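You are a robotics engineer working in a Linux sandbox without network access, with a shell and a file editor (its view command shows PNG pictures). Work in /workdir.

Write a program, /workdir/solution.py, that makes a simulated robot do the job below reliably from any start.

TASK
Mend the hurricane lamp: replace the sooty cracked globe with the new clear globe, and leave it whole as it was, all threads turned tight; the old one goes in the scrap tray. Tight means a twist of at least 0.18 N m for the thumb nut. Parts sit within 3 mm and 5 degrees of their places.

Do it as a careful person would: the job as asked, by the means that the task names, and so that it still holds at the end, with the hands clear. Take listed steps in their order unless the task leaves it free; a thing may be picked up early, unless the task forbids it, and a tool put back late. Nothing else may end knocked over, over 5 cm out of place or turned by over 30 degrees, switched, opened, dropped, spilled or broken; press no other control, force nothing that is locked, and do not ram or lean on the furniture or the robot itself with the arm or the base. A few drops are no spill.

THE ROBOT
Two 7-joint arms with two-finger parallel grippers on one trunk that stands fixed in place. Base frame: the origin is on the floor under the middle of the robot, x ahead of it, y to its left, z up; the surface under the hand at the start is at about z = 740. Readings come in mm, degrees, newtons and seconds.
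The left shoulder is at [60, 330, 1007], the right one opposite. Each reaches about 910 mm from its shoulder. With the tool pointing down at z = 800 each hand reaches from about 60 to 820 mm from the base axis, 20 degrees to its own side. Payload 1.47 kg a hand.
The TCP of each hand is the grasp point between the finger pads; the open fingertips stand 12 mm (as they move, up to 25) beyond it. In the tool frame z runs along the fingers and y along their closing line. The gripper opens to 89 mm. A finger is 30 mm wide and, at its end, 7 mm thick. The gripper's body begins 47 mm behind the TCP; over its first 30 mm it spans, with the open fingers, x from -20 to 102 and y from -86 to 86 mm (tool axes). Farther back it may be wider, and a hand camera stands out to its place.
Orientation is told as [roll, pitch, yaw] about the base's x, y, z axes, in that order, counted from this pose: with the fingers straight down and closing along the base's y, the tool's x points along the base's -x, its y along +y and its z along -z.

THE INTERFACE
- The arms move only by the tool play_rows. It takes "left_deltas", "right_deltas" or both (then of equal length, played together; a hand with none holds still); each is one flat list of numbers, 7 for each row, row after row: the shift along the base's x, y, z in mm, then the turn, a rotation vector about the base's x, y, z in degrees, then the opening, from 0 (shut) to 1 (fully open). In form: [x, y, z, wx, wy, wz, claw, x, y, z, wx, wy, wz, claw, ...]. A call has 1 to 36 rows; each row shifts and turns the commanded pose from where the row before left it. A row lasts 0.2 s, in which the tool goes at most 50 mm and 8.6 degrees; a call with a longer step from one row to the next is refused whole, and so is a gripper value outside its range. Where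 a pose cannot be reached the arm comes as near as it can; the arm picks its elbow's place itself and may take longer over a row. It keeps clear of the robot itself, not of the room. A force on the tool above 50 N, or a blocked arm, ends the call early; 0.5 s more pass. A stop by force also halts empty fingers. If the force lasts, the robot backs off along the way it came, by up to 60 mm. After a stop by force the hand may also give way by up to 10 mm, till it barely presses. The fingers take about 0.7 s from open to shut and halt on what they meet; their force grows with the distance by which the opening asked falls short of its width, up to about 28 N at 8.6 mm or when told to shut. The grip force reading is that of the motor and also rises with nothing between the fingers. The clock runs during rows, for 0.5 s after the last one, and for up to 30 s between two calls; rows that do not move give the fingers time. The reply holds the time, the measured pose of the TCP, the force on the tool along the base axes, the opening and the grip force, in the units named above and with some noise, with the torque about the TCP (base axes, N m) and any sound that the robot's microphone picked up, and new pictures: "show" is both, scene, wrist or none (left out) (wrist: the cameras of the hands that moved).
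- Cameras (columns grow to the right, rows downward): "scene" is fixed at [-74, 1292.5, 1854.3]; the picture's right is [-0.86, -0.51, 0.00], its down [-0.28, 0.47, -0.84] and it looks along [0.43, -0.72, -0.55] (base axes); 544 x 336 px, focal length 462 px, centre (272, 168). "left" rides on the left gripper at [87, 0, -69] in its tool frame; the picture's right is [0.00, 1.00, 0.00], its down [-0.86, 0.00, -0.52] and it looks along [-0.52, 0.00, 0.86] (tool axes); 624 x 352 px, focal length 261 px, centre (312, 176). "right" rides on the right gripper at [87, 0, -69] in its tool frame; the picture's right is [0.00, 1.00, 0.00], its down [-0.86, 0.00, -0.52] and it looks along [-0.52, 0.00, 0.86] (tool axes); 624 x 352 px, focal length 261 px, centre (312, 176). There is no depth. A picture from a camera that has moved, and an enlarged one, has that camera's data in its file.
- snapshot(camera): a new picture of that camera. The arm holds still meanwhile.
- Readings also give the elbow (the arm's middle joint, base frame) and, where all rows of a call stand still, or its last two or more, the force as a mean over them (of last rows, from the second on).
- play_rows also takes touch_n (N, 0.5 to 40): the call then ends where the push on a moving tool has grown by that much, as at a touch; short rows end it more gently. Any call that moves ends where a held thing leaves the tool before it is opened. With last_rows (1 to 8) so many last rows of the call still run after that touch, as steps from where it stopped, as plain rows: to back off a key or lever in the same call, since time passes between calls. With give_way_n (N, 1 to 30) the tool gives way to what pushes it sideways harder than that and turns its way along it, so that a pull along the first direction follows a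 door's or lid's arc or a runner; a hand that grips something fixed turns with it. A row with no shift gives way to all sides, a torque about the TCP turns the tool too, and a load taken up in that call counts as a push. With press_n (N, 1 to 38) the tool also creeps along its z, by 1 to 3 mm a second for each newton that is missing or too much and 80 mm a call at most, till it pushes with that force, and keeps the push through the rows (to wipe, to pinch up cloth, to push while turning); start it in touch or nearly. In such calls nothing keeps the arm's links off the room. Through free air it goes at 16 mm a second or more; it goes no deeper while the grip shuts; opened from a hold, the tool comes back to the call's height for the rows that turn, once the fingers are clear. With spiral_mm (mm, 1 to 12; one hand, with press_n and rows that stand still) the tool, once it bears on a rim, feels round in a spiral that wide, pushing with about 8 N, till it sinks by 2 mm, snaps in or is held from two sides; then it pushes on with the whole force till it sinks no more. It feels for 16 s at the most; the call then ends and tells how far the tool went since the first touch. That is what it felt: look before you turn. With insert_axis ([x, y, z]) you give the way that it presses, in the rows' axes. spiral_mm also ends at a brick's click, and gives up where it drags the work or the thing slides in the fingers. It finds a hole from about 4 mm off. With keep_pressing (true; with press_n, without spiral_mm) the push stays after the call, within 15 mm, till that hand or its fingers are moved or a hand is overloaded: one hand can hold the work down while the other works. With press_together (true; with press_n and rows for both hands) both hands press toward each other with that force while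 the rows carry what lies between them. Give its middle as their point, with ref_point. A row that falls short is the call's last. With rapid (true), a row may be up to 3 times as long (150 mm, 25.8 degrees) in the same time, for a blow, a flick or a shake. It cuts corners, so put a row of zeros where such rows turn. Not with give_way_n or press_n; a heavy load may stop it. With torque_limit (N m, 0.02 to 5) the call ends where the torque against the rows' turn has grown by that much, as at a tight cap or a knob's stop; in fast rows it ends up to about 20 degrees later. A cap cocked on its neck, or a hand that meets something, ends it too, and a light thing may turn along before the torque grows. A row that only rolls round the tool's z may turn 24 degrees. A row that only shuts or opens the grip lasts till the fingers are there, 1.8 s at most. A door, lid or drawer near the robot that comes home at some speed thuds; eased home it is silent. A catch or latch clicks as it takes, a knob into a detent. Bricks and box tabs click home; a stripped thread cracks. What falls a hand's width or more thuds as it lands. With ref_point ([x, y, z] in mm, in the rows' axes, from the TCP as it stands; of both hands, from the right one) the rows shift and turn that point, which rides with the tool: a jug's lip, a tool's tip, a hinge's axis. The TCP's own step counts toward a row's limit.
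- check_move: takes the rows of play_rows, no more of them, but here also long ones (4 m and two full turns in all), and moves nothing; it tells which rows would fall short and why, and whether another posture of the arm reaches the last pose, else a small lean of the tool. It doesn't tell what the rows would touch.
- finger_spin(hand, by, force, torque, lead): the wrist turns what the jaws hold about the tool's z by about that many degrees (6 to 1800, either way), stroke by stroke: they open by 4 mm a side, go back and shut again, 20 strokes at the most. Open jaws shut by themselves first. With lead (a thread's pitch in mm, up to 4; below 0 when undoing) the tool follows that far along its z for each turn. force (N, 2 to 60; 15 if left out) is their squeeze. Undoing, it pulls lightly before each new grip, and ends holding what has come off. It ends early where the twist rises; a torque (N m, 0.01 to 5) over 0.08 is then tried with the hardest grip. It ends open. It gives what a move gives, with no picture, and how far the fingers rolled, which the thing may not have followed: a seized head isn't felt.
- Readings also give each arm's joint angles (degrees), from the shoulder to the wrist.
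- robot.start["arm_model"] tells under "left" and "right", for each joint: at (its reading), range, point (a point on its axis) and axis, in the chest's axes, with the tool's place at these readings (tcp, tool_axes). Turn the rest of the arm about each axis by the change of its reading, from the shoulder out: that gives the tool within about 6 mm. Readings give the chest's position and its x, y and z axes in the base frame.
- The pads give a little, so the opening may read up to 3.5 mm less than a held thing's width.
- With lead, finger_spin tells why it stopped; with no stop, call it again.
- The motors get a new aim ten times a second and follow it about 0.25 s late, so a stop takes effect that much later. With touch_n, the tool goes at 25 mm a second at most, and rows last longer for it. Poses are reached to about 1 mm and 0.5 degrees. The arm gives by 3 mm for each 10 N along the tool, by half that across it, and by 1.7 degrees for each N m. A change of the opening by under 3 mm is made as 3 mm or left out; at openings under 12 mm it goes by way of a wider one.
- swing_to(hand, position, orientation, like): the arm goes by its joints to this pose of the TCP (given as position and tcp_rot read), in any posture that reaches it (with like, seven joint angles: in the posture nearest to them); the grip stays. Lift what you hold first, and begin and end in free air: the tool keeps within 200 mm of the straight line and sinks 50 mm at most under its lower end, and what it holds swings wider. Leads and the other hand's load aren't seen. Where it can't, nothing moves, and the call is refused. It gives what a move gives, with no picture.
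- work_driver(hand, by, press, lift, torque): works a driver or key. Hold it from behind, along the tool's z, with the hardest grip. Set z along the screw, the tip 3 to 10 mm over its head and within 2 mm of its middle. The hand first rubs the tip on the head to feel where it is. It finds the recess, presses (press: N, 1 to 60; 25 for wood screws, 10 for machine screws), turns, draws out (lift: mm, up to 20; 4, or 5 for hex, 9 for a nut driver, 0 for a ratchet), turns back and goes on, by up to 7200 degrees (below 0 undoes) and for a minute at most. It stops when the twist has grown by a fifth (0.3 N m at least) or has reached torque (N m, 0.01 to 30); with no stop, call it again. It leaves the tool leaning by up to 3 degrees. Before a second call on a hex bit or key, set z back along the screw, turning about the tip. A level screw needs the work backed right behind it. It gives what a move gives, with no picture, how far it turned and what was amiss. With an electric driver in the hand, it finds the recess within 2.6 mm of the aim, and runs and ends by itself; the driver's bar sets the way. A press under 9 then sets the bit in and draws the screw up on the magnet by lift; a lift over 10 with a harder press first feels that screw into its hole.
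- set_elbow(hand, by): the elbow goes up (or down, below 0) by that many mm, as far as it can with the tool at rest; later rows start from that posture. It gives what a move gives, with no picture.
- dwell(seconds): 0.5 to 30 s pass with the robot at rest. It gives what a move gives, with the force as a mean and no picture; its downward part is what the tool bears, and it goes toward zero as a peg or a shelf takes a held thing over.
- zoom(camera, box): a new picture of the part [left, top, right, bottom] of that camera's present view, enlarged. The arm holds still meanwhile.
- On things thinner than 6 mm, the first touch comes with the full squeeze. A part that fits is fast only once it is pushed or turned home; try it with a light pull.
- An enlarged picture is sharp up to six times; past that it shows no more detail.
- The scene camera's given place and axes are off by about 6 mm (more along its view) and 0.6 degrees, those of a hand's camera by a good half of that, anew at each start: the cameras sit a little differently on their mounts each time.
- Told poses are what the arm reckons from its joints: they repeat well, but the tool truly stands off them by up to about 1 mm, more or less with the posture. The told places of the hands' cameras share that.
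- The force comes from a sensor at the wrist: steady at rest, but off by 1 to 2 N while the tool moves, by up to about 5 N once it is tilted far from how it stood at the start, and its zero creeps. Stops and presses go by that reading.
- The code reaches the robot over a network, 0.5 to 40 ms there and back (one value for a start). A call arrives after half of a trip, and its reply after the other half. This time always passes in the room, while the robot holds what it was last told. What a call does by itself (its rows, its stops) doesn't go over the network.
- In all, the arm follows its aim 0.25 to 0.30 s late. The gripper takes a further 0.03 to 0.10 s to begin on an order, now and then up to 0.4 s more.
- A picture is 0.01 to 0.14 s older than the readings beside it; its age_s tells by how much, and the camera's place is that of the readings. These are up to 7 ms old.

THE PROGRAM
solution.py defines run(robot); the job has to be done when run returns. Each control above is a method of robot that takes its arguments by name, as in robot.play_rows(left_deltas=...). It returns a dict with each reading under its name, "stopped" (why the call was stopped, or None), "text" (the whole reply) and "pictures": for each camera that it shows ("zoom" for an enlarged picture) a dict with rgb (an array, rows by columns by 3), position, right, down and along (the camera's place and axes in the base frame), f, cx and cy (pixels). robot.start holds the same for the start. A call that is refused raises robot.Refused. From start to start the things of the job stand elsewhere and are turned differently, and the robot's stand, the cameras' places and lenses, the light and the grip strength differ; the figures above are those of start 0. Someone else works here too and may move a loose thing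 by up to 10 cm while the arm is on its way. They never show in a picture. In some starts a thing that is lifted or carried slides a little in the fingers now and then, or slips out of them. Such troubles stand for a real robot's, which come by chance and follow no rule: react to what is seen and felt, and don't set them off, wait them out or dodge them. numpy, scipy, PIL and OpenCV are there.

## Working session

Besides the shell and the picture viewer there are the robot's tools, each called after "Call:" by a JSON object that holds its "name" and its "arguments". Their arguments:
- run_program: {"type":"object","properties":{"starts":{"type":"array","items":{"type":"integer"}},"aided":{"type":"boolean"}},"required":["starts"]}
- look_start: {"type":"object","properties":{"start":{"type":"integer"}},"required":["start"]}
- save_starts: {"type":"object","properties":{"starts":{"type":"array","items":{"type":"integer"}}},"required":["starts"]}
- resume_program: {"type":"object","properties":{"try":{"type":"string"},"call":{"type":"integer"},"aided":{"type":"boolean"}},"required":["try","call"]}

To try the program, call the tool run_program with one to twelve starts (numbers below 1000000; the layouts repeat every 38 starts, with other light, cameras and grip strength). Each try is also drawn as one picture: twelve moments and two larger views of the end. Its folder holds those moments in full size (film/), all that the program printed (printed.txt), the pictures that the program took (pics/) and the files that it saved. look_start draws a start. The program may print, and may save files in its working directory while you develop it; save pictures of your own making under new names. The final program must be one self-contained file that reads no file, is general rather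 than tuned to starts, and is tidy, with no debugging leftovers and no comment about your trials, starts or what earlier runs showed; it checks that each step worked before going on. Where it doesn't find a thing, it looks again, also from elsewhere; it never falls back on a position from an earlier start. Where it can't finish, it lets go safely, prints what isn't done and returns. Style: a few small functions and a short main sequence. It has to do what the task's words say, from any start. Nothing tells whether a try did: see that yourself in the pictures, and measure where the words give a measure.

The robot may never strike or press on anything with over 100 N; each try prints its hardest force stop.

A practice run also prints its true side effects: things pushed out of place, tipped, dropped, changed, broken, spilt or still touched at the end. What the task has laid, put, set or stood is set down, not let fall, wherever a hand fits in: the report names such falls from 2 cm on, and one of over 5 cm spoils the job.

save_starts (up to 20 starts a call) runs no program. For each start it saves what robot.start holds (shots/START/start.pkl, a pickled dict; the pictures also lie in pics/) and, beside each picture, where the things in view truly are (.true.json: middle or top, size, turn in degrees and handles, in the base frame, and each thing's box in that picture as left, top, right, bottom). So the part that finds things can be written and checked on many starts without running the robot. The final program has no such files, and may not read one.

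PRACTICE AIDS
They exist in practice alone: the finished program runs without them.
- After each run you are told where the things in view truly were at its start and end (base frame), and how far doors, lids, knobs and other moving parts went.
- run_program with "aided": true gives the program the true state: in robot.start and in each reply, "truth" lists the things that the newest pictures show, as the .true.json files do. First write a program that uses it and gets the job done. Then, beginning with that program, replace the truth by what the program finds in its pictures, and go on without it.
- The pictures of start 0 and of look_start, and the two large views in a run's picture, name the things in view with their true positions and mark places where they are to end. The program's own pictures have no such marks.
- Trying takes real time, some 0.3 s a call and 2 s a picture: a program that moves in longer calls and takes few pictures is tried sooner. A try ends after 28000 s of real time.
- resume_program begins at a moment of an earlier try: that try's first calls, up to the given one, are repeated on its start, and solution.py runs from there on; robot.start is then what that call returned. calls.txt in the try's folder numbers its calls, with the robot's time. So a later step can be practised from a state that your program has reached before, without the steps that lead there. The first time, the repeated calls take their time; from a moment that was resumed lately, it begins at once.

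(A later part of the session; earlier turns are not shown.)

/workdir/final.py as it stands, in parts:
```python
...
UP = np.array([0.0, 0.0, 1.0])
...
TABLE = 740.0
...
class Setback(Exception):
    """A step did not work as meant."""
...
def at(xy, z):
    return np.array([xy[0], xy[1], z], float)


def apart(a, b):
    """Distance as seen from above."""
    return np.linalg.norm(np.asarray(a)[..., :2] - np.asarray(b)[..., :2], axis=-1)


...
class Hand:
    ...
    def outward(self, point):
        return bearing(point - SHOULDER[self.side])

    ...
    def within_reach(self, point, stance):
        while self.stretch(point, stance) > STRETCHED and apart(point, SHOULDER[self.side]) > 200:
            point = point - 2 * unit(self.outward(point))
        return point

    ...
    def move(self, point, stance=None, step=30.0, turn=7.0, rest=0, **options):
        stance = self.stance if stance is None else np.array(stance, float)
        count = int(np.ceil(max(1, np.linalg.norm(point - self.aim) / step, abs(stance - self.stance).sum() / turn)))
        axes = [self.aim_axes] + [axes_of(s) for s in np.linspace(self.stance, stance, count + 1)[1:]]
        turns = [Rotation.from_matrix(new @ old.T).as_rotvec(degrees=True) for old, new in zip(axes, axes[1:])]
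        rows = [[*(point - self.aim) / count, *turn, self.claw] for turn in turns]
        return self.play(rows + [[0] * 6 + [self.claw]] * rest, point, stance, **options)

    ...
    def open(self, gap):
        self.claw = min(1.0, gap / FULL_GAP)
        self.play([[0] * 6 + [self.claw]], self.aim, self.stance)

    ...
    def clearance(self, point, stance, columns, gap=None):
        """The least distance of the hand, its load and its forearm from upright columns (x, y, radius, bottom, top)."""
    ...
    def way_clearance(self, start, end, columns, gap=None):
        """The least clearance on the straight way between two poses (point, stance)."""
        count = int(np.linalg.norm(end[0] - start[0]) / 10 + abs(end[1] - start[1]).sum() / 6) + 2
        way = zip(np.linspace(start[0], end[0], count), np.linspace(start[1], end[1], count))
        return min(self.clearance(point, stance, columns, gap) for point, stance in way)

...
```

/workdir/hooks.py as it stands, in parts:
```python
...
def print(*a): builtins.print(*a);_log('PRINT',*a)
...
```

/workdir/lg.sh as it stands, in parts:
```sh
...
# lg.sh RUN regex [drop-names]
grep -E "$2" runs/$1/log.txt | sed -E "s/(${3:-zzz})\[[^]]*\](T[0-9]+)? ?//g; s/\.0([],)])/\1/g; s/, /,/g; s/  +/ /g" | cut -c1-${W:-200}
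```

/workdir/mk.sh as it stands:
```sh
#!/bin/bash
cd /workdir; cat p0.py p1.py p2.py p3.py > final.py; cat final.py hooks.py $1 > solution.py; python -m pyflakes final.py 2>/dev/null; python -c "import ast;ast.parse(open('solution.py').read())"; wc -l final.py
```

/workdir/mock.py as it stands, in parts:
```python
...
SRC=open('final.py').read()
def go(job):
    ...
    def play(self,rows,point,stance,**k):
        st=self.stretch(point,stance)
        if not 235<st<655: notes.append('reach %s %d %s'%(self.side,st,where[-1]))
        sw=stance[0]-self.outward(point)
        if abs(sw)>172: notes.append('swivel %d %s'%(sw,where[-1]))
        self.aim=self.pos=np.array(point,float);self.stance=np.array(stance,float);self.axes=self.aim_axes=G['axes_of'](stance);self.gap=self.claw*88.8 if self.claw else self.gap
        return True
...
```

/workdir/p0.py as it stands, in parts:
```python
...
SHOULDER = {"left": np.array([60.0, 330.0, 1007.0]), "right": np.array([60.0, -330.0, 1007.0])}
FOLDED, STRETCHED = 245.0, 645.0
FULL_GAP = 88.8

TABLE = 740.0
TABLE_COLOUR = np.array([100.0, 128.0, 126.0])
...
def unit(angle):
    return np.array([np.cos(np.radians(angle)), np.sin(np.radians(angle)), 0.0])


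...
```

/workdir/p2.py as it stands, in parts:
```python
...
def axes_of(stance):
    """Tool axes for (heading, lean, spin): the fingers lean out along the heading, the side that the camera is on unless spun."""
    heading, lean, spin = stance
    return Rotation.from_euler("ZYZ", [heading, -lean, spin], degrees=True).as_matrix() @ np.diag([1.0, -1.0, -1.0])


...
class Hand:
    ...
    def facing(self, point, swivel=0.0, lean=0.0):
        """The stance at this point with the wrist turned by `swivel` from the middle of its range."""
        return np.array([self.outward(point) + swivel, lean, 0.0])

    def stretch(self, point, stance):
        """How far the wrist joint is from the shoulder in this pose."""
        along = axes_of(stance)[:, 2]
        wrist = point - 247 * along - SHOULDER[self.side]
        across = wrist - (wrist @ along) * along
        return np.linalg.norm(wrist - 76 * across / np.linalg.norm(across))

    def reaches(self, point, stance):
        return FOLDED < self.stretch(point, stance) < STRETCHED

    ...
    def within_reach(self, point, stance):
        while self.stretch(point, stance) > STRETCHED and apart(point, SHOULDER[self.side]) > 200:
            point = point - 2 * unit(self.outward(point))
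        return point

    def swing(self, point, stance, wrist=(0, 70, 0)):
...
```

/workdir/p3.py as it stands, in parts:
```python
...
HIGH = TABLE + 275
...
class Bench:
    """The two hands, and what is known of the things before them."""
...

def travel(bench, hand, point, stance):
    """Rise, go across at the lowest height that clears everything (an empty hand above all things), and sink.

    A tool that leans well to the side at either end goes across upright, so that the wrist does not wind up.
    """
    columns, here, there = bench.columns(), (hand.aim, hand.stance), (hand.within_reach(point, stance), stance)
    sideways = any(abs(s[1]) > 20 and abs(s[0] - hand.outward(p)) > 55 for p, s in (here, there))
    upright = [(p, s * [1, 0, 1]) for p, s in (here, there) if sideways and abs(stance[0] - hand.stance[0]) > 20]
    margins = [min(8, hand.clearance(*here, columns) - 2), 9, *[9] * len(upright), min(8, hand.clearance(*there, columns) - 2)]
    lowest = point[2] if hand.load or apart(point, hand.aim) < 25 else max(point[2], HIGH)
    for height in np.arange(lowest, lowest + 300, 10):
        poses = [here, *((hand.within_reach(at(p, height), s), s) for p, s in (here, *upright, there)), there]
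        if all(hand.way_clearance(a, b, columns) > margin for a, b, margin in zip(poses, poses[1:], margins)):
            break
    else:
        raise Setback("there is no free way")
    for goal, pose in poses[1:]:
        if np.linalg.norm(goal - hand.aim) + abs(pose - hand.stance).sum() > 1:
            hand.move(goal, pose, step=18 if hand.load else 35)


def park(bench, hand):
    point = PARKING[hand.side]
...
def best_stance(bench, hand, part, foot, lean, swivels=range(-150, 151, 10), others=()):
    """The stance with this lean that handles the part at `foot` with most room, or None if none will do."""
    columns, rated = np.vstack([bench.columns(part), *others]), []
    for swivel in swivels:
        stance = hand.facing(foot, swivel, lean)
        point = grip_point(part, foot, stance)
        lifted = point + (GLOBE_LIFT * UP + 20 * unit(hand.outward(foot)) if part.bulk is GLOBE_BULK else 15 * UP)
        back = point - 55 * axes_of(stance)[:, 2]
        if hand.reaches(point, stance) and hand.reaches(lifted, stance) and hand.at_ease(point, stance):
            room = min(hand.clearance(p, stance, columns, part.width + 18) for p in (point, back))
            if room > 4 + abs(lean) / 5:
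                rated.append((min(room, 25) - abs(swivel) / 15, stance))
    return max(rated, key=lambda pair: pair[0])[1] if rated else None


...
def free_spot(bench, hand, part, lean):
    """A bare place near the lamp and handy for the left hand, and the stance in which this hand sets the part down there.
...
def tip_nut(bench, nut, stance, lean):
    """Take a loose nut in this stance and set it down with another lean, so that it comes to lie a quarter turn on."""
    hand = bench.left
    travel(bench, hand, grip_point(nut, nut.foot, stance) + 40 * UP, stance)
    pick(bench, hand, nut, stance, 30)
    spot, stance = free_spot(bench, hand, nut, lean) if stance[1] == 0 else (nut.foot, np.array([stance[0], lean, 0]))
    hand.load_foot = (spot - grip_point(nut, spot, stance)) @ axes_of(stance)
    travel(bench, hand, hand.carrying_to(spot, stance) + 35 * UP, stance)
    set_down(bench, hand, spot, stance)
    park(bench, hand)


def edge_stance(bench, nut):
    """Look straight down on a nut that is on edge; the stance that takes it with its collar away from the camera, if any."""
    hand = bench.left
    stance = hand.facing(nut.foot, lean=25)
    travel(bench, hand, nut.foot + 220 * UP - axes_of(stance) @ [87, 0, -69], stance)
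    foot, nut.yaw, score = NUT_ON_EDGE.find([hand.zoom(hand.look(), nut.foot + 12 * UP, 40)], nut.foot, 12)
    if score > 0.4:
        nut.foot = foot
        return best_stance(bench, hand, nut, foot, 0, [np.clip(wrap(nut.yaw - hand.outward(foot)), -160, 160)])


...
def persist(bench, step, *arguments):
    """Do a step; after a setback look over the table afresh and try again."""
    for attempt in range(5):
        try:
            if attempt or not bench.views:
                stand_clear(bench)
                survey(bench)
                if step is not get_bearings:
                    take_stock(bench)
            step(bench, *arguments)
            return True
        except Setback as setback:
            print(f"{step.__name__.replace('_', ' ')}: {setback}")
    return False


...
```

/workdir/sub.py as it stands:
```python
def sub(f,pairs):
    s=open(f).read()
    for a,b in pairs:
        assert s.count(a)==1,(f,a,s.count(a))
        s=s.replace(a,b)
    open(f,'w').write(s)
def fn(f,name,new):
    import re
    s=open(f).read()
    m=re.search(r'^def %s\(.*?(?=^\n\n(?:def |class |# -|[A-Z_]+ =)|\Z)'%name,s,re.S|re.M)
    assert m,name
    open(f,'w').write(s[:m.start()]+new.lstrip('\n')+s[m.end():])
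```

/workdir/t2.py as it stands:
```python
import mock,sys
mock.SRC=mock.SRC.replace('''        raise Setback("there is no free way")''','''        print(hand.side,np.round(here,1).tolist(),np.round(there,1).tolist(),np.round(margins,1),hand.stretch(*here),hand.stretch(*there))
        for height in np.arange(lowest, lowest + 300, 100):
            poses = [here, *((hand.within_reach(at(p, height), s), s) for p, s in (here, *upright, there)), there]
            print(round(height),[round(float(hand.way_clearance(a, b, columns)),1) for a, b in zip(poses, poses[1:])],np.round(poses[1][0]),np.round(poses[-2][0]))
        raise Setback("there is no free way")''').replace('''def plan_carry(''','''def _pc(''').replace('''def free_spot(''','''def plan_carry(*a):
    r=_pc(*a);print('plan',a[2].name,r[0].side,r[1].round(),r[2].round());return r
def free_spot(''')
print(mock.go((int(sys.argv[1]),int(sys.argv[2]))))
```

```bash
cd /workdir && export OMP_NUM_THREADS=1 OPENBLAS_NUM_THREADS=1; python - <<'E'
from sub import *
sub('mock.py',[("notes.append('reach %s %d %s'%(self.side,st,where[-1]))","notes.append('reach %s %d %s'%(self.side,round(st,-1),'/'.join(x.name for x in traceback.extract_stack()[-5:-2])))")])
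fn('p3.py','travel','''
def travel(bench, hand, point, stance):
    """Rise, go across at the lowest height that clears everything (an empty hand above all things), and sink.

    A tool that leans well to the side at either end goes across upright, so that the wrist does not wind up.
    """
    columns, here, there = bench.columns(), (hand.aim, hand.stance), (hand.within_reach(point, stance), stance)
    sideways = any(abs(s[1]) > 20 and abs(s[0] - hand.outward(p)) > 55 for p, s in (here, there))
    upright = [(p, s * [1, 0, 1]) for p, s in (here, there) if sideways and abs(stance[0] - hand.stance[0]) > 20]
    ends = [hand.clearance(*pose, columns) - 2 for pose in (here, there)]
    lowest = point[2] if hand.load or apart(point, hand.aim) < 25 else max(point[2], HIGH)
    for margin, height in product((8, 2), np.arange(lowest, lowest + 300, 10)):
        poses = [here, *((hand.within_reach(at(p, height), s), s) for p, s in (here, *upright, there)), there]
        margins = [min(margin, ends[0]), margin + 1, *[margin + 1] * len(upright), min(margin, ends[1])]
        if all(hand.way_clearance(a, b, columns) > least for a, b, least in zip(poses, poses[1:], margins)):
            break
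    else:
        raise Setback("there is no free way")
    for goal, pose in poses[1:]:
        if np.linalg.norm(goal - hand.aim) + abs(pose - hand.stance).sum() > 1:
            hand.move(goal, pose, step=18 if hand.load else 35)
''')
sub('p3.py',[('''            room = min(hand.clearance(p, stance, columns, part.width + 18) for p in (point, back))
''','''            above = [point + rise * UP for rise in range(0, 100, 25)]
            room = min(hand.clearance(p, stance, columns, part.width + 18) for p in (*above, back))
'''),
('''    spot, stance = free_spot(bench, hand, nut, lean) if stance[1] == 0 else (nut.foot, np.array([stance[0], lean, 0]))
''','''    spot, swivel = nut.foot, stance[0] - hand.outward(nut.foot)
    stance = best_stance(bench, hand, nut, spot, lean, [swivel]) if stance[1] else None
    if stance is None:
        spot, stance = free_spot(bench, hand, nut, lean)
''')])
E
./mk.sh; time python mock.py '[1,2]' '[0,1,4,5,6,7,9,12,13,14,21,27,28,31,32,35,36]'
```

```text
1226 final.py
5 1 L [668. 198.] -34 [600. -53.] [ 835. -129.] ['FAIL scrap_old_globe: the old globe is out of reach [plan_carry]']
9 1 N [670. 351.] -178 [513.  79.] [726. 186.] ['reach left 200 lay_nut_flat/edge_stance/travel']
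31 1 N [597.  44.] -96 [410.  -2.] [ 623. -166.] ['FAIL start_nut: the thumb nut is out of reach [lay_nut_flat/fetch/plan_carry]', 'nut [656. 112.]']
35 1 N [543. 189.] -53 [398.  55.] [658. -76.] ['reach left 190 lay_nut_flat/edge_stance/travel']
36 1 L [547. 293.] -134 [545.  -8.] [696. -58.] ['reach left 180 lay_nut_flat/edge_stance/travel', 'reach left 180 lay_nut_flat/fetch/pinpoint']
0 2 N [490. 167.] -62 [437.  -4.] [722. -61.] ['reach left 220 lay_nut_flat/edge_stance/travel']
4 2 N [585. 116.] -110 [544. -14.] [ 681. -167.] ['reach left 190 lay_nut_flat/edge_stance/travel']
7 2 N [398. 123.] -94 [432. -97.] [ 646. -149.] ['FAIL start_nut: a thumb nut will not lie flat [lay_nut_flat]', 'nut [520. 230.]']
12 2 L [562. 297.] -29 [445.  10.] [658. -18.] ['reach left 160 lay_nut_flat/edge_stance/travel', 'reach left 160 lay_nut_flat/fetch/pinpoint']
13 2 L [554.  72.] -100 [514. -69.] [678. -47.] ['reach left 190 lay_nut_flat/edge_stance/travel']
21 2 N [576. 185.] -88 [442.  97.] [670.   8.] ['reach left 150 lay_nut_flat/edge_stance/travel']
27 2 N [671.  66.] -113 [ 410. -125.] [ 699. -142.] ['reach left 120 lay_nut_flat/edge_stance/travel', 'reach left 230 lay_nut_flat/edge_stance/travel', 'reach left 230 tip_nut/tip_nut/travel']
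28 2 N [672.  84.] -106 [479. -75.] [ 754. -172.] ['reach left 210 lay_nut_flat/edge_stance/travel']
31 2 L [637.   2.] -107 [378. -46.] [ 623. -166.] ['reach left 220 lay_nut_flat/edge_stance/travel']
32 2 N [559. 273.] -85 [568.  54.] [794.  56.] ['reach left 120 lay_nut_flat/edge_stance/travel', 'reach left 230 lay_nut_flat/edge_stance/travel', 'reach left 230 tip_nut/tip_nut/travel']
15 of 34 with notes; 3 fail
real	1m36.977s
user	2m57.898s
sys	0m1.496s
```

```bash
cd /workdir && export OMP_NUM_THREADS=1 OPENBLAS_NUM_THREADS=1; python - <<'E'
from sub import *
sub('p3.py',[('''    stance = hand.facing(nut.foot, lean=25)
    travel(bench, hand, nut.foot + 220 * UP - axes_of(stance) @ [87, 0, -69], stance)
''','''    for swivel in (0, 50, 100, 150):
        stance = hand.facing(nut.foot, swivel, 16)
        point = nut.foot + 220 * UP - axes_of(stance) @ CAMERA
        if hand.reaches(point, stance):
            break
    travel(bench, hand, point, stance)
''')])
sub('p0.py',[("FULL_GAP = 88.8\n","FULL_GAP = 88.8\nCAMERA = np.array([87.0, 0.0, -69.0])\n")])
sub('p2.py',[('''        while self.stretch(point, stance) > STRETCHED and apart(point, SHOULDER[self.side]) > 200:
            point = point - 2 * unit(self.outward(point))
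        return point
''','''        """The point, shifted from or toward the shoulder as far as the arm needs."""
        while self.stretch(point, stance) < FOLDED:
            point = point + 2 * unit(self.outward(point))
        while self.stretch(point, stance) > STRETCHED and apart(point, SHOULDER[self.side]) > 200:
            point = point - 2 * unit(self.outward(point))
        return point
''')])
sub('t2.py',[("print(mock.go(","mock.SRC=mock.SRC.replace('''        stance = best_stance(bench, hand, nut, nut.foot, 0)\n        if stance is not None:''','''        stance = best_stance(bench, hand, nut, nut.foot, 0);print('flat',nut.foot,nut.tilt,nut.yaw,stance)\n        if stance is not None:''')\nprint(mock.go(")]) if 0 else 0
E
./mk.sh; time python mock.py '[2]' '[0,4,7,12,21,27,32]'
```

```text
1234 final.py
7 2 N [398. 123.] -94 [432. -97.] [ 646. -149.] ['FAIL start_nut: a thumb nut will not lie flat [lay_nut_flat]', 'nut [520. 230.]']
1 of 7 with notes; 1 fail
real	0m14.069s
user	0m23.731s
sys	0m0.456s
```

```bash
cd /workdir && python - <<'E'
from sub import *
fn('p3.py','run','''
def give_up(bench):
    """Put down what is held, at worst where it hangs, and open the hands."""
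    if not persist(bench, stand_clear):
        for hand in (bench.left, bench.right):
            with suppress(Setback):
                if hand.load:
                    hand.move(at(hand.aim, TABLE), step=3, touch_n=3)
            with suppress(Setback):
                hand.load = None
                hand.open(hand.gap + 15)
                hand.move(hand.aim - 55 * hand.axes[:, 2], step=15)


def run(robot):
    bench = Bench(robot)
    steps = [(get_bearings,), (loosen_nuts,), *((remove_nut, nut) for nut in bench.nuts), (remove_crown,),
             (scrap_old_globe,), (fit_new_globe,), (fit_crown,), *((start_nut, nut) for nut in bench.nuts),
             *((tighten_nut, nut) for nut in bench.nuts), (finish,)]
    while steps and persist(bench, *steps[0]):
        steps.pop(0)
    if steps:
        give_up(bench)
        print("Not done:", ", ".join(step[0].__name__.replace("_", " ") for step in steps))
    else:
        print("The lamp is mended.")
''')
sub('p3.py',[("for attempt in range(5):","for attempt in range(7):")])
E
./mk.sh; for r in runs/026*; do echo $r $(tail -1 $r/printed.txt | cut -c1-60); done
```

```text
1247 final.py
runs/026_start41 Not done: scrap old globe, fit new globe, fit crown, start n
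runs/026_start42 The lamp is mended.
runs/026_start44 The lamp is mended.
runs/026_start45 Not done: start nut, start nut, tighten nut, tighten nut, fi
runs/026_start47 Not done: fit new globe, fit crown, start nut, start nut, ti
runs/026_start55 Not done: loosen nuts, remove nut, remove nut, remove crown,
runs/026_start57 Not done: scrap old globe, fit new globe, fit crown, start n
runs/026_start64 The lamp is mended.
runs/026_start67 Not done: remove crown, scrap old globe, fit new globe, fit
runs/026_start72 The lamp is mended.
runs/026_start74 The lamp is mended.
runs/026_start75 Not done: fit new globe, fit crown, start nut, start nut, ti
```

Call:
{"name": "run_program", "arguments": {"starts": [41,45,47,55,57,67,75,82,89,102,112,81], "aided": true}}

```text
start 41: the program ran to its end; ended at 1490 s after 993 calls; force stops 0; side effects: none; picture: runs/034_start41/film.png
truly, at the start (base frame, mm): lamp tank middle [513.0, 157.0, 831.0], turned -129.0 degrees; clear globe middle [378.0, -26.0, 795.0], turned 63.0 degrees; lamp crown middle [513.0, 157.0, 934.0], turned -129.0 degrees; thumb nut middle [556.0, 210.0, 918.0], turned -129.0 degrees; thumb nut middle [469.0, 105.0, 918.0], turned -129.0 degrees; sooty cracked globe middle [513.0, 157.0, 851.0], turned -129.0 degrees; scrap tray top [603.0, -135.0, 744.0], turned -148.0 degrees; scrap tray middle [603.0, -135.0, 752.0], turned -148.0 degrees; perch ring middle [565.0, 470.0, 746.0], turned -90.0 degrees
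truly, at the end (base frame, mm): lamp tank middle [514.0, 144.0, 831.0], turned -135.0 degrees; clear globe middle [513.0, 143.0, 851.0], turned 112.0 degrees; lamp crown middle [514.0, 144.0, 934.0], turned -135.0 degrees; thumb nut middle [562.0, 193.0, 918.0], turned -23.0 degrees; thumb nut middle [466.0, 96.0, 918.0], turned -64.0 degrees; sooty cracked globe middle [638.0, -145.0, 799.0], turned -178.0 degrees; scrap tray top [603.0, -135.0, 744.0], turned -148.0 degrees; perch ring middle [565.0, 470.0, 746.0], turned -90.0 degrees
scrap old globe: the old globe slipped out of the fingers
fit new globe: the lamp is not where it was
fit new globe: the lamp is not where it was
fit new globe: the lamp is not where it was
fit new globe: the lamp is not where it was
fit new globe: the lamp is not where it was
fit crown: the lamp is not where it was
fit crown: the lamp is not where it was
fit crown: the lamp is not where it was
fit crown: the lamp is not where it was
fit crown: the lamp is not where it was
The lamp is mended.

start 45: the program ran to its end; ended at 908 s after 652 calls; force stops 0; side effects: none; picture: runs/034_start45/film.png
truly, at the start (base frame, mm): lamp tank middle [398.0, 123.0, 831.0], turned -94.0 degrees; clear globe middle [397.0, -43.0, 795.0], turned 18.0 degrees; lamp crown middle [398.0, 123.0, 934.0], turned -94.0 degrees; thumb nut middle [402.0, 191.0, 918.0], turned -94.0 degrees; thumb nut middle [393.0, 55.0, 918.0], turned -94.0 degrees; sooty cracked globe middle [398.0, 123.0, 851.0], turned -94.0 degrees; scrap tray top [646.0, -149.0, 744.0], turned -89.0 degrees; scrap tray middle [646.0, -149.0, 752.0], turned -89.0 degrees
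truly, at the end (base frame, mm): lamp tank middle [395.0, 125.0, 831.0], turned -87.0 degrees; clear globe middle [396.0, 126.0, 851.0], turned 36.0 degrees; lamp crown middle [395.0, 125.0, 934.0], turned -87.0 degrees; thumb nut middle [392.0, 193.0, 918.0], turned 25.0 degrees; thumb nut middle [398.0, 57.0, 923.0], turned 179.0 degrees; sooty cracked globe middle [644.0, -151.0, 799.0], turned -118.0 degrees; scrap tray top [646.0, -149.0, 744.0], turned -89.0 degrees; perch ring middle [565.0, 470.0, 746.0], turned -90.0 degrees
fit new globe: the fingers missed the new globe
tighten nut: the robot refused: it found no way there; nothing moved
tighten nut: the robot refused: it found no way there; nothing moved
tighten nut: the robot refused: it found no way there; nothing moved
tighten nut: the robot refused: it found no way there; nothing moved
tighten nut: the robot refused: it found no way there; nothing moved
tighten nut: the robot refused: it found no way there; nothing moved
tighten nut: the robot refused: it found no way there; nothing moved
Not done: tighten nut, finish

start 47: the program ran to its end; ended at 869 s after 587 calls; force stops 0; side effects: none; picture: runs/034_start47/film.png
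truly, at the start (base frame, mm): lamp tank middle [670.0, 351.0, 831.0], turned -178.0 degrees; clear globe middle [465.0, 152.0, 795.0], turned 36.0 degrees; lamp crown middle [670.0, 351.0, 934.0], turned -178.0 degrees; thumb nut middle [738.0, 353.0, 918.0], turned -178.0 degrees; thumb nut middle [602.0, 348.0, 918.0], turned -178.0 degrees; sooty cracked globe middle [670.0, 351.0, 851.0], turned -178.0 degrees; scrap tray top [726.0, 186.0, 744.0], turned 88.0 degrees
truly, at the end (base frame, mm): lamp tank middle [667.0, 336.0, 831.0], turned 173.0 degrees; clear globe middle [667.0, 336.0, 851.0], turned 45.0 degrees; lamp crown middle [667.0, 336.0, 934.0], turned -7.0 degrees; thumb nut middle [734.0, 327.0, 918.0], turned -55.0 degrees; thumb nut middle [599.0, 344.0, 918.0], turned -49.0 degrees; sooty cracked globe middle [728.0, 186.0, 799.0], turned 173.0 degrees; scrap tray top [726.0, 186.0, 744.0], turned 88.0 degrees
fit new globe: an outline is not clear in the picture
The lamp is mended.

start 55: the program ran to its end; ended at 836 s after 558 calls; force stops 0; side effects: none; picture: runs/034_start55/film.png
truly, at the start (base frame, mm): lamp tank middle [703.0, 209.0, 831.0], turned -132.0 degrees; clear globe middle [492.0, 81.0, 795.0], turned -61.0 degrees; lamp crown middle [703.0, 209.0, 934.0], turned -132.0 degrees; thumb nut middle [749.0, 259.0, 918.0], turned -132.0 degrees; thumb nut middle [658.0, 158.0, 918.0], turned -132.0 degrees; sooty cracked globe middle [703.0, 209.0, 851.0], turned -132.0 degrees; scrap tray top [415.0, -109.0, 744.0], turned 80.0 degrees; scrap tray middle [415.0, -109.0, 752.0], turned 80.0 degrees
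truly, at the end (base frame, mm): lamp tank middle [704.0, 201.0, 831.0], turned -136.0 degrees; clear globe middle [703.0, 200.0, 851.0], turned -30.0 degrees; lamp crown middle [704.0, 201.0, 934.0], turned -136.0 degrees; thumb nut middle [753.0, 248.0, 918.0], turned 99.0 degrees; thumb nut middle [655.0, 154.0, 918.0], turned -26.0 degrees; sooty cracked globe middle [413.0, -108.0, 799.0], turned 170.0 degrees; scrap tray top [415.0, -109.0, 744.0], turned 80.0 degrees; perch ring middle [615.0, 520.0, 746.0], turned -90.0 degrees
The lamp is mended.

start 57: the program ran to its end; ended at 1017 s after 687 calls; force stops 0; side effects: none; picture: runs/034_start57/film.png
truly, at the start (base frame, mm): lamp tank middle [602.0, 21.0, 831.0], turned -125.0 degrees; clear globe middle [491.0, -184.0, 795.0], turned 86.0 degrees; lamp crown middle [602.0, 21.0, 934.0], turned -125.0 degrees; thumb nut middle [641.0, 77.0, 918.0], turned -125.0 degrees; thumb nut middle [563.0, -35.0, 918.0], turned -125.0 degrees; sooty cracked globe middle [602.0, 21.0, 851.0], turned -125.0 degrees; scrap tray top [676.0, -224.0, 744.0], turned -93.0 degrees
truly, at the end (base frame, mm): lamp tank middle [607.0, 24.0, 831.0], turned -122.0 degrees; clear globe middle [607.0, 24.0, 851.0], turned 54.0 degrees; lamp crown middle [607.0, 24.0, 934.0], turned -122.0 degrees; thumb nut middle [643.0, 82.0, 918.0], turned -96.0 degrees; thumb nut middle [571.0, -33.0, 918.0], turned 15.0 degrees
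fit crown: the crown does not go down over the stud
The lamp is mended.

start 67: the program ran to its end; ended at 864 s after 587 calls; force stops 0; side effects: none; picture: runs/034_start67/film.png
truly, at the start (base frame, mm): lamp tank middle [590.0, 159.0, 831.0], turned -114.0 degrees; clear globe middle [350.0, -17.0, 795.0], turned -41.0 degrees; lamp crown middle [590.0, 159.0, 934.0], turned -114.0 degrees; thumb nut middle [618.0, 221.0, 918.0], turned -114.0 degrees; thumb nut middle [562.0, 97.0, 918.0], turned -114.0 degrees; sooty cracked globe middle [590.0, 159.0, 851.0], turned -114.0 degrees; scrap tray top [656.0, -37.0, 744.0], turned -83.0 degrees; scrap tray middle [656.0, -37.0, 752.0], turned -83.0 degrees
truly, at the end (base frame, mm): lamp tank middle [590.0, 159.0, 831.0], turned -114.0 degrees; clear globe middle [591.0, 160.0, 851.0], turned 28.0 degrees; lamp crown middle [590.0, 160.0, 934.0], turned -114.0 degrees; thumb nut middle [618.0, 221.0, 918.0], turned 33.0 degrees; thumb nut middle [562.0, 97.0, 918.0], turned 26.0 degrees; sooty cracked globe middle [656.0, -35.0, 799.0], turned -174.0 degrees; perch ring middle [565.0, 570.0, 746.0], turned -90.0 degrees
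remove crown: the lamp is not where it was
The lamp is mended.

start 75: the program ran to its end; ended at 843 s after 558 calls; force stops 0; side effects: none; picture: runs/034_start75/film.png
truly, at the start (base frame, mm): lamp tank middle [673.0, 292.0, 831.0], turned -73.0 degrees; clear globe middle [693.0, 134.0, 795.0], turned -5.0 degrees; lamp crown middle [673.0, 292.0, 934.0], turned -73.0 degrees; thumb nut middle [654.0, 357.0, 918.0], turned -73.0 degrees; thumb nut middle [693.0, 227.0, 918.0], turned -73.0 degrees; sooty cracked globe middle [673.0, 292.0, 851.0], turned -73.0 degrees; scrap tray top [741.0, -6.0, 744.0], turned -88.0 degrees
truly, at the end (base frame, mm): lamp tank middle [682.0, 292.0, 831.0], turned -76.0 degrees; clear globe middle [683.0, 293.0, 851.0], turned -3.0 degrees; lamp crown middle [682.0, 292.0, 934.0], turned -76.0 degrees; thumb nut middle [666.0, 358.0, 918.0], turned 46.0 degrees; thumb nut middle [698.0, 226.0, 918.0], turned 82.0 degrees; sooty cracked globe middle [743.0, -7.0, 799.0], turned -54.0 degrees; scrap tray top [741.0, -6.0, 744.0], turned -88.0 degrees
The lamp is mended.

start 82: the program ran to its end; ended at 827 s after 556 calls; force stops 0; side effects: none; picture: runs/034_start82/film.png
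truly, at the start (base frame, mm): lamp tank middle [639.0, 107.0, 831.0], turned -137.0 degrees; clear globe middle [400.0, -1.0, 795.0], turned -142.0 degrees; lamp crown middle [639.0, 107.0, 934.0], turned -137.0 degrees; thumb nut middle [689.0, 153.0, 918.0], turned -137.0 degrees; thumb nut middle [590.0, 60.0, 918.0], turned -137.0 degrees; sooty cracked globe middle [639.0, 107.0, 851.0], turned -137.0 degrees; scrap tray top [711.0, -95.0, 744.0], turned -77.0 degrees
truly, at the end (base frame, mm): lamp tank middle [637.0, 106.0, 831.0], turned -138.0 degrees; clear globe middle [638.0, 106.0, 851.0], turned -103.0 degrees; lamp crown middle [637.0, 106.0, 934.0], turned -138.0 degrees; thumb nut middle [688.0, 152.0, 918.0], turned -11.0 degrees; thumb nut middle [587.0, 61.0, 918.0], turned 24.0 degrees; sooty cracked globe middle [713.0, -97.0, 799.0], turned 172.0 degrees; perch ring middle [615.0, 470.0, 746.0], turned -90.0 degrees
The lamp is mended.

start 89: the program ran to its end; ended at 835 s after 548 calls; force stops 0; side effects: none; picture: runs/034_start89/film.png
truly, at the start (base frame, mm): lamp tank middle [573.0, 140.0, 831.0], turned -88.0 degrees; clear globe middle [514.0, -69.0, 795.0], turned -61.0 degrees; lamp crown middle [573.0, 140.0, 934.0], turned -88.0 degrees; thumb nut middle [571.0, 208.0, 918.0], turned -88.0 degrees; thumb nut middle [575.0, 72.0, 918.0], turned -88.0 degrees; sooty cracked globe middle [573.0, 140.0, 851.0], turned -88.0 degrees; scrap tray top [678.0, -47.0, 744.0], turned -99.0 degrees
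truly, at the end (base frame, mm): lamp tank middle [571.0, 139.0, 831.0], turned -88.0 degrees; clear globe middle [571.0, 140.0, 851.0], turned -64.0 degrees; lamp crown middle [571.0, 139.0, 934.0], turned -88.0 degrees; thumb nut middle [568.0, 207.0, 918.0], turned 23.0 degrees; thumb nut middle [574.0, 71.0, 918.0], turned 63.0 degrees; sooty cracked globe middle [679.0, -49.0, 799.0], turned -65.0 degrees; perch ring middle [615.0, 520.0, 746.0], turned -90.0 degrees
The lamp is mended.

start 102: the program ran to its end; ended at 756 s after 522 calls; force stops 0; side effects: none; picture: runs/034_start102/film.png
truly, at the start (base frame, mm): lamp tank middle [588.0, 301.0, 831.0], turned -114.0 degrees; clear globe middle [547.0, -67.0, 795.0], turned 11.0 degrees; lamp crown middle [588.0, 301.0, 934.0], turned -114.0 degrees; thumb nut middle [615.0, 363.0, 918.0], turned -114.0 degrees; thumb nut middle [561.0, 238.0, 918.0], turned -114.0 degrees; sooty cracked globe middle [588.0, 301.0, 851.0], turned -114.0 degrees; scrap tray top [749.0, -53.0, 744.0], turned -93.0 degrees
truly, at the end (base frame, mm): lamp tank middle [588.0, 302.0, 831.0], turned -112.0 degrees; clear globe middle [589.0, 303.0, 851.0], turned 77.0 degrees; lamp crown middle [521.0, 450.0, 776.0], turned -86.0 degrees; thumb nut middle [440.0, 370.0, 747.0], turned -90.0 degrees; thumb nut middle [439.0, 231.0, 747.0], turned -104.0 degrees; sooty cracked globe middle [751.0, -54.0, 799.0], turned -178.0 degrees; perch ring middle [665.0, 570.0, 746.0], turned -90.0 degrees; hanging eye middle [820.0, 540.0, 764.0], turned -90.0 degrees
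remove crown: the lamp is not where it was
remove crown: the lamp is not where it was
remove crown: the lamp is not where it was
fit new globe: the lamp is not where it was
fit new globe: the lamp is not where it was
fit new globe: the lamp is not where it was
fit new globe: the lamp is not where it was
fit new globe: the lamp is not where it was
fit new globe: the lamp is not where it was
fit new globe: the lamp is not where it was
Not done: fit new globe, fit crown, start nut, start nut, tighten nut, tighten nut, finish

start 112: the program ran to its end; ended at 254 s after 178 calls; force stops 1, the hardest at 71 N; side effects: none; picture: runs/034_start112/film.png
truly, at the start (base frame, mm): lamp tank middle [611.0, 227.0, 831.0], turned -135.0 degrees; clear globe middle [545.0, -8.0, 795.0], turned -21.0 degrees; lamp crown middle [611.0, 227.0, 934.0], turned -135.0 degrees; thumb nut middle [659.0, 276.0, 918.0], turned -135.0 degrees; thumb nut middle [563.0, 179.0, 918.0], turned -135.0 degrees; sooty cracked globe middle [611.0, 227.0, 851.0], turned -135.0 degrees; scrap tray top [696.0, -58.0, 744.0], turned -87.0 degrees; scrap tray middle [696.0, -58.0, 752.0], turned -87.0 degrees
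truly, at the end (base frame, mm): lamp tank middle [593.0, 271.0, 831.0], turned 179.0 degrees; clear globe middle [545.0, -8.0, 795.0], turned -21.0 degrees; lamp crown middle [593.0, 271.0, 934.0], turned 179.0 degrees; thumb nut middle [518.0, 247.0, 747.0], turned -21.0 degrees; thumb nut middle [525.0, 273.0, 919.0], turned -71.0 degrees; sooty cracked globe middle [595.0, 271.0, 851.0], turned 176.0 degrees; scrap tray top [696.0, -58.0, 744.0], turned -87.0 degrees; scrap tray middle [696.0, -58.0, 752.0], turned -87.0 degrees; perch ring middle [615.0, 570.0, 746.0], turned -90.0 degrees
remove nut: the thumb nut slipped out of the fingers
remove nut: stopped in row 13 (left hand): the force on the tool passed its limit at 71 N (the readings are from after the stop); the commanded pose is now the measured one
remove nut: the robot refused: row 1 steps farther than a row can; nothing moved
remove nut: the robot refused: row 1 steps farther than a row can; nothing moved
remove nut: the robot refused: row 1 steps farther than a row can; nothing moved
remove nut: the robot refused: row 1 steps farther than a row can; nothing moved
remove nut: the robot refused: row 1 steps farther than a row can; nothing moved
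stand clear: the robot refused: row 1 steps farther than a row can; nothing moved
stand clear: the robot refused: row 1 steps farther than a row can; nothing moved
stand clear: the robot refused: row 1 steps farther than a row can; nothing moved
stand clear: the robot refused: row 1 steps farther than a row can; nothing moved
stand clear: the robot refused: row 1 steps farther than a row can; nothing moved
stand clear: the robot refused: row 1 steps farther than a row can; nothing moved
stand clear: the robot refused: row 1 steps farther than a row can; nothing moved
Not done: remove nut, remove nut, remove crown, scrap old globe, fit new globe, fit crown, start nut, start nut, tighten nut, tighten nut, finish

start 81: the program ran to its end; ended at 641 s after 390 calls; force stops 0; side effects: hurr globe old broken; picture: runs/034_start81/film.png
truly, at the start (base frame, mm): lamp tank middle [613.0, 201.0, 831.0], turned -35.0 degrees; clear globe middle [600.0, -54.0, 795.0], turned -53.0 degrees; lamp crown middle [613.0, 201.0, 934.0], turned -35.0 degrees; thumb nut middle [557.0, 240.0, 918.0], turned -35.0 degrees; thumb nut middle [669.0, 162.0, 918.0], turned -35.0 degrees; sooty cracked globe middle [613.0, 201.0, 851.0], turned -35.0 degrees; scrap tray top [835.0, -129.0, 744.0], turned -87.0 degrees
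truly, at the end (base frame, mm): lamp tank middle [603.0, 174.0, 831.0], turned -10.0 degrees; clear globe middle [600.0, -54.0, 795.0], turned -53.0 degrees; lamp crown middle [603.0, 352.0, 776.0], turned 99.0 degrees; thumb nut middle [482.0, 293.0, 747.0], turned 20.0 degrees; thumb nut middle [460.0, 154.0, 747.0], turned 1.0 degrees; sooty cracked globe middle [5351.0, -3776.0, -60049.0], turned 9.0 degrees; scrap tray top [835.0, -129.0, 744.0], turned -87.0 degrees
remove nut: the thumb nut is not where it was
scrap old globe: the old globe does not stand in the tray
scrap old globe: the old globe is not in sight
scrap old globe: the old globe is not in sight
scrap old globe: the old globe is not in sight
scrap old globe: the old globe is not in sight
scrap old globe: the old globe is not in sight
scrap old globe: the old globe is not in sight
Not done: scrap old globe, fit new globe, fit crown, start nut, start nut, tighten nut, tighten nut, finish
```

```bash
cd /workdir && echo 81; awk '/> scrap_old_globe/{f=1} f' runs/034_start81/log.txt | head -42 | sed -E 's/\.0([],)])/\1/g; s/, /,/g; s/  +/ /g; s/(nut|clear|crown)\[[^]]*\] ?//g' | cut -c1-220; echo 112;  awk '/> remove_nut/{f=1} f' runs/034_start112/log.txt | grep -v 'roll\|settle' | head -60 | sed -E 's/\.0([],)])/\1/g; s/, /,/g; s/  +/ /g; s/(sooty|clear|crown|tray)\[[^]]*\] ?//g' | cut -c1-240
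```

```text
81
 393.7 > scrap_old_globe 
 393.7 plan_carry (L,R) old globe [828,-124,744] -> (R,[12.92,28,0],[15.01,28,0])
 393.7 plan_carry (L) old globe [601.81,173.85,796] -> (L,[-16.08,0,0],[-16.08,0,0])
 393.7 > pinpoint L old globe [-16.08,0,0]
 399.4 PIC 30 call 258 snapshot tank[603,174,831,-10] sooty[603,174,851,-9] tray[835,-129,752,-87]
 399.4 find OLD_GLOBE [601.81,173.85,796] 12 -> ([601.81,172.6,796],0,0.794)
 399.4 PIC 31 call 259 zoom 
 399.4 fit_circle light [601.81,172.6,906] 25.7 -> ([601.61,172.9,906],25.8)
 405.3 > pinpoint R old globe [12.92,28,0]
 413.6 PIC 32 call 267 snapshot tank[603,174,831,-10] sooty[603,174,851,-9] tray[835,-129,752,-87]
 413.6 find OLD_GLOBE [601.61,172.9,796] 12 -> ([609.11,175.4,796],0,0.633)
 413.6 > pick R old globe [12.92,28,0] 70
 417.5 creep R [598.87,172.27,911.3] -> None pos [599.6,172.5,911.3] F [-0.1,0.4,-0.5] tw -0.04 gap 72.1 J [22,47,37,74,-55,52,62]
 419.0 grasp R old globe -> None pos [599.8,172.2,911.5] F [-0.3,0.6,-0.1] tw -0.07 gap 53.2 J [22,47,37,74,-55,52,62]
 430.4 PIC 33 call 277 snapshot tank[603,174,831,-10] sooty[830,-124,842,-7] tray[835,-129,752,-87]
 430.4 find TRAY [828,-124,740] 130 -> ([872,-246,740],0,0.219)
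 439.9 lower R [870.36,-246.54,859.5] -> -4 pos [870.5,-246,855.5] F [-0.2,0.7,0.3] tw -0.07 gap 53.2 J [-11,69,38,46,-38,46,2]
 442.4 STOP call 282 None ['heard: crash'] [845.3,-252.5,903.9]
 442.4 PIC 34 call 283 snapshot tank[603,174,831,-10] sooty[5351,-3776,-60049,9]T153 tray[835,-129,752,-87]
 442.4 find OLD_GLOBE [872.24,-245.06,744] 15 -> ([883.49,-253.81,744],0,0.132)
 442.4 PRINT scrap old globe: the old globe does not stand in the tray
 442.4 > stand_clear 
 447.5 > free_lamp 
 455.4 > survey 
 460.8 PIC 35 call 294 snapshot tank[603,174,831,-10] sooty[5351,-3776,-60049,9]T153
 462.2 PIC 36 call 296 snapshot tank[603,174,831,-10] sooty[5351,-3776,-60049,9]T153
 465.1 PIC 37 call 298 snapshot tank[603,174,831,-10] sooty[5351,-3776,-60049,9]T153
 466.6 PIC 38 call 300 snapshot tank[603,174,831,-10] sooty[5351,-3776,-60049,9]T153
 466.6 find TANK (_,_,_,_) [560,170,740] 520 -> ([599,176,740],0,0.757)
 466.6 find POSTS (_,_,_,_) [599,176,740] 15 -> ([602,176,740],169.5,0.783)
 466.6 place_lamp [602,176,740] 169.5 -> None
 466.6 > take_stock 
 466.6 > search scrap tray
 466.6 > search crown
 466.6 > search old globe
 466.6 PRINT scrap old globe: the old globe is not in sight
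 466.6 > stand_clear 
 481.8 > free_lamp 
 481.8 > survey 
 492.8 PIC 39 call 311 snapshot tank[603,174,831,-10] sooty[5351,-3776,-60049,9]T153
 494.3 PIC 40 call 313 snapshot tank[603,174,831,-10] sooty[5351,-3776,-60049,9]T153
 497.2 PIC 41 call 315 snapshot tank[603,174,831,-10] sooty[5351,-3776,-60049,9]T153
112
 113.4 > remove_nut thumb nut
 113.4 > pinpoint L thumb nut [-5.18,0,0]
 119.3 PIC 17 call 81 snapshot tank[611,227,831,-136] nut[659,275,919,-15] nut[562,180,919,-22] 
 119.3 find BRASS_BIT [658.39,275.8,911] 12 -> ([654.39,277.8,911],0,0.954)
 119.3 PIC 18 call 82 zoom 
 119.3 find NUT [654.39,277.8,911] 18 -> ([657.39,274.8,911],0,0.99)
 119.3 fit_circle gold [657.39,274.8,925] 12.6 -> ([658.45,275.42,925],12.9)
 126.0 creep L [658.29,275.5,938] -> None pos [658,275.7,937.6] F [0.2,0.1,0.3] tw 0 gap 44.1 J [-27,33,43,85,-23,70,-146]
 127.2 grasp L thumb nut -> None pos [658,275.5,937.8] F [0.2,0.2,0.4] tw -0.01 gap 24.6 J [-27,33,43,85,-23,70,-146]
 139.0 grasp L thumb nut -> None pos [658.2,275.5,939.2] F [0.7,-0.1,0] tw -0.02 gap 23.8 J [-28,34,44,85,-24,71,-146]
 150.7 grasp L thumb nut -> None pos [658.1,275.5,939.7] F [0.2,1,-0.1] tw 0.01 gap 24.2 J [-27,34,44,85,-24,71,-146]
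 160.2 grasp L thumb nut -> None pos [658.6,275.4,940.5] F [0.4,0,-0.1] tw 0.01 gap 24.6 J [-27,33,44,85,-24,71,-146]
 169.8 grasp L thumb nut -> None pos [658.6,275.4,941] F [0.2,0.2,-0.1] tw 0.01 gap 24.6 J [-27,34,44,84,-24,72,-146]
 179.2 grasp L thumb nut -> None pos [658.6,275.3,942.4] F [0.5,0,-0.1] tw 0 gap 24.6 J [-27,33,44,85,-24,71,-146]
 188.7 grasp L thumb nut -> None pos [658.4,275.3,942.8] F [0.6,-0.2,-0.1] tw 0.01 gap 24.6 J [-26,33,42,84,-22,72,-147]
 193.6 holds_fast L -> False
 195.3 STOP call 128 stopped in row 4 (left hand): the held thing left the tool; the commanded pose is now the measured one [] [658.3,275.3,959.7]
 195.3 ! play call 128 left the thumb nut slipped out of the fingers to [658.45,275.42,959.8] [154.79,0,0] pos [658.3,275.3,959.7] F [0.4,0.2,-0.3] gap 0.0 J [12,26,-8,84,4,70,158]
 195.3 PRINT remove nut: the thumb nut slipped out of the fingers
 195.3 > stand_clear 
 199.6 > free_lamp 
 199.6 > survey 
 210.3 PIC 19 call 139 snapshot tank[611,226,831,-135] nut[659,274,924,43] nut[563,178,919,-22] 
 211.9 PIC 20 call 141 snapshot tank[611,226,831,-135] nut[659,274,924,43] nut[563,178,919,-22] 
 214.8 PIC 21 call 143 snapshot tank[611,226,831,-135] nut[659,274,924,43] nut[563,178,919,-22] 
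 216.2 PIC 22 call 145 snapshot tank[611,226,831,-135] nut[659,274,924,43] nut[563,178,919,-22] 
 216.2 find TANK (_,_,_,_) [560,170,740] 520 -> ([608,224,740],0,0.601)
 216.2 find POSTS (_,_,_,_) [608,224,740] 15 -> ([603.5,227,740],43.5,0.997)
 216.2 place_lamp [603.5,227,740] 43.5 -> None
 216.2 > take_stock 
 216.2 > search scrap tray
 216.2 > search new globe
 216.2 find NUT (_,_,_,_) [652.83,273.81,917] 6 -> ([657.83,274.81,917],0,0.992)
 216.2 still_on_lamp thumb nut -> True
 216.2 > remove_nut thumb nut
 216.2 > pinpoint L thumb nut [-5.41,0,0]
 227.3 PIC 23 call 150 snapshot tank[611,226,831,-135] nut[659,274,924,43] nut[563,178,919,-22] 
 227.3 find BRASS_BIT [652.83,273.81,917] 12 -> ([654.83,273.81,917],0,0.896)
 227.3 PIC 24 call 151 zoom 
 227.3 find NUT [654.83,273.81,917] 18 -> ([656.83,274.81,917],0,0.99)
 227.3 fit_circle gold [656.83,274.81,931] 12.6 -> ([658.18,274.9,931],12.8)
 231.8 creep L [658.18,274.9,944] -> None pos [658.3,275.1,944.5] F [0.5,0.7,-0.1] tw -0.02 gap 43.7 J [-25,32,40,85,-21,71,-147]
 233.3 grasp L thumb nut -> None pos [658.3,275.2,944.5] F [0.5,1,0] tw 0 gap 24.6 J [-25,32,40,85,-21,71,-147]
 238.6 holds_fast L -> False
 240.0 > put_aside L
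 240.0 free_spot L thumb nut 0 -> ([440,230,740],[35.26,0,0])
 240.0 > set_down L [440,230,740] [35.26,0,0]
 248.7 STOP call 161 stopped in row 13 (left hand): the force on the tool passed its limit at 71 N (the readings are from after the stop); the commanded pose is now the measured one [] [457.9,227.6,846.5]
 248.7 ! play call 161 left stopped in row 13 (left hand): the force on the tool passed its limit at 71 N (the readings are from after the stop); the commanded pose is now the measured one to [439.91,230.05,788.5] [35.26,0,0] pos [457.9,227
 248.7 PRINT remove nut: stopped in row 13 (left hand): the force on the tool passed its limit at 71 N (the readings are from after the stop); the commanded pose is now the measured one
 248.7 > stand_clear 
 248.7 ! play call 161 left the robot refused: row 1 steps farther than a row can; nothing moved to [457.4,228.1,871] [35.26,0,0] pos [457.9,227.6,846.5] F [1.4,1.3,1.5] gap 23.8 J [16,-5,-1,148,-9,29,59]
 248.7 PRINT remove nut: the robot refused: row 1 steps farther than a row can; nothing moved
 248.7 > stand_clear 
 248.7 ! play call 161 left the robot refused: row 1 steps farther than a row can; nothing moved to [457.4,228.1,871] [35.26,0,0] pos [457.9,227.6,846.5] F [1.4,1.3,1.5] gap 23.8 J [16,-5,-1,148,-9,29,59]
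 248.7 PRINT remove nut: the robot refused: row 1 steps farther than a row can; nothing moved
 248.7 > stand_clear 
 248.7 ! play call 161 left the robot refused: row 1 steps farther than a row can; nothing moved to [457.4,228.1,871] [35.26,0,0] pos [457.9,227.6,846.5] F [1.4,1.3,1.5] gap 23.8 J [16,-5,-1,148,-9,29,59]
 248.7 PRINT remove nut: the robot refused: row 1 steps farther than a row can; nothing moved
 248.7 > stand_clear 
```

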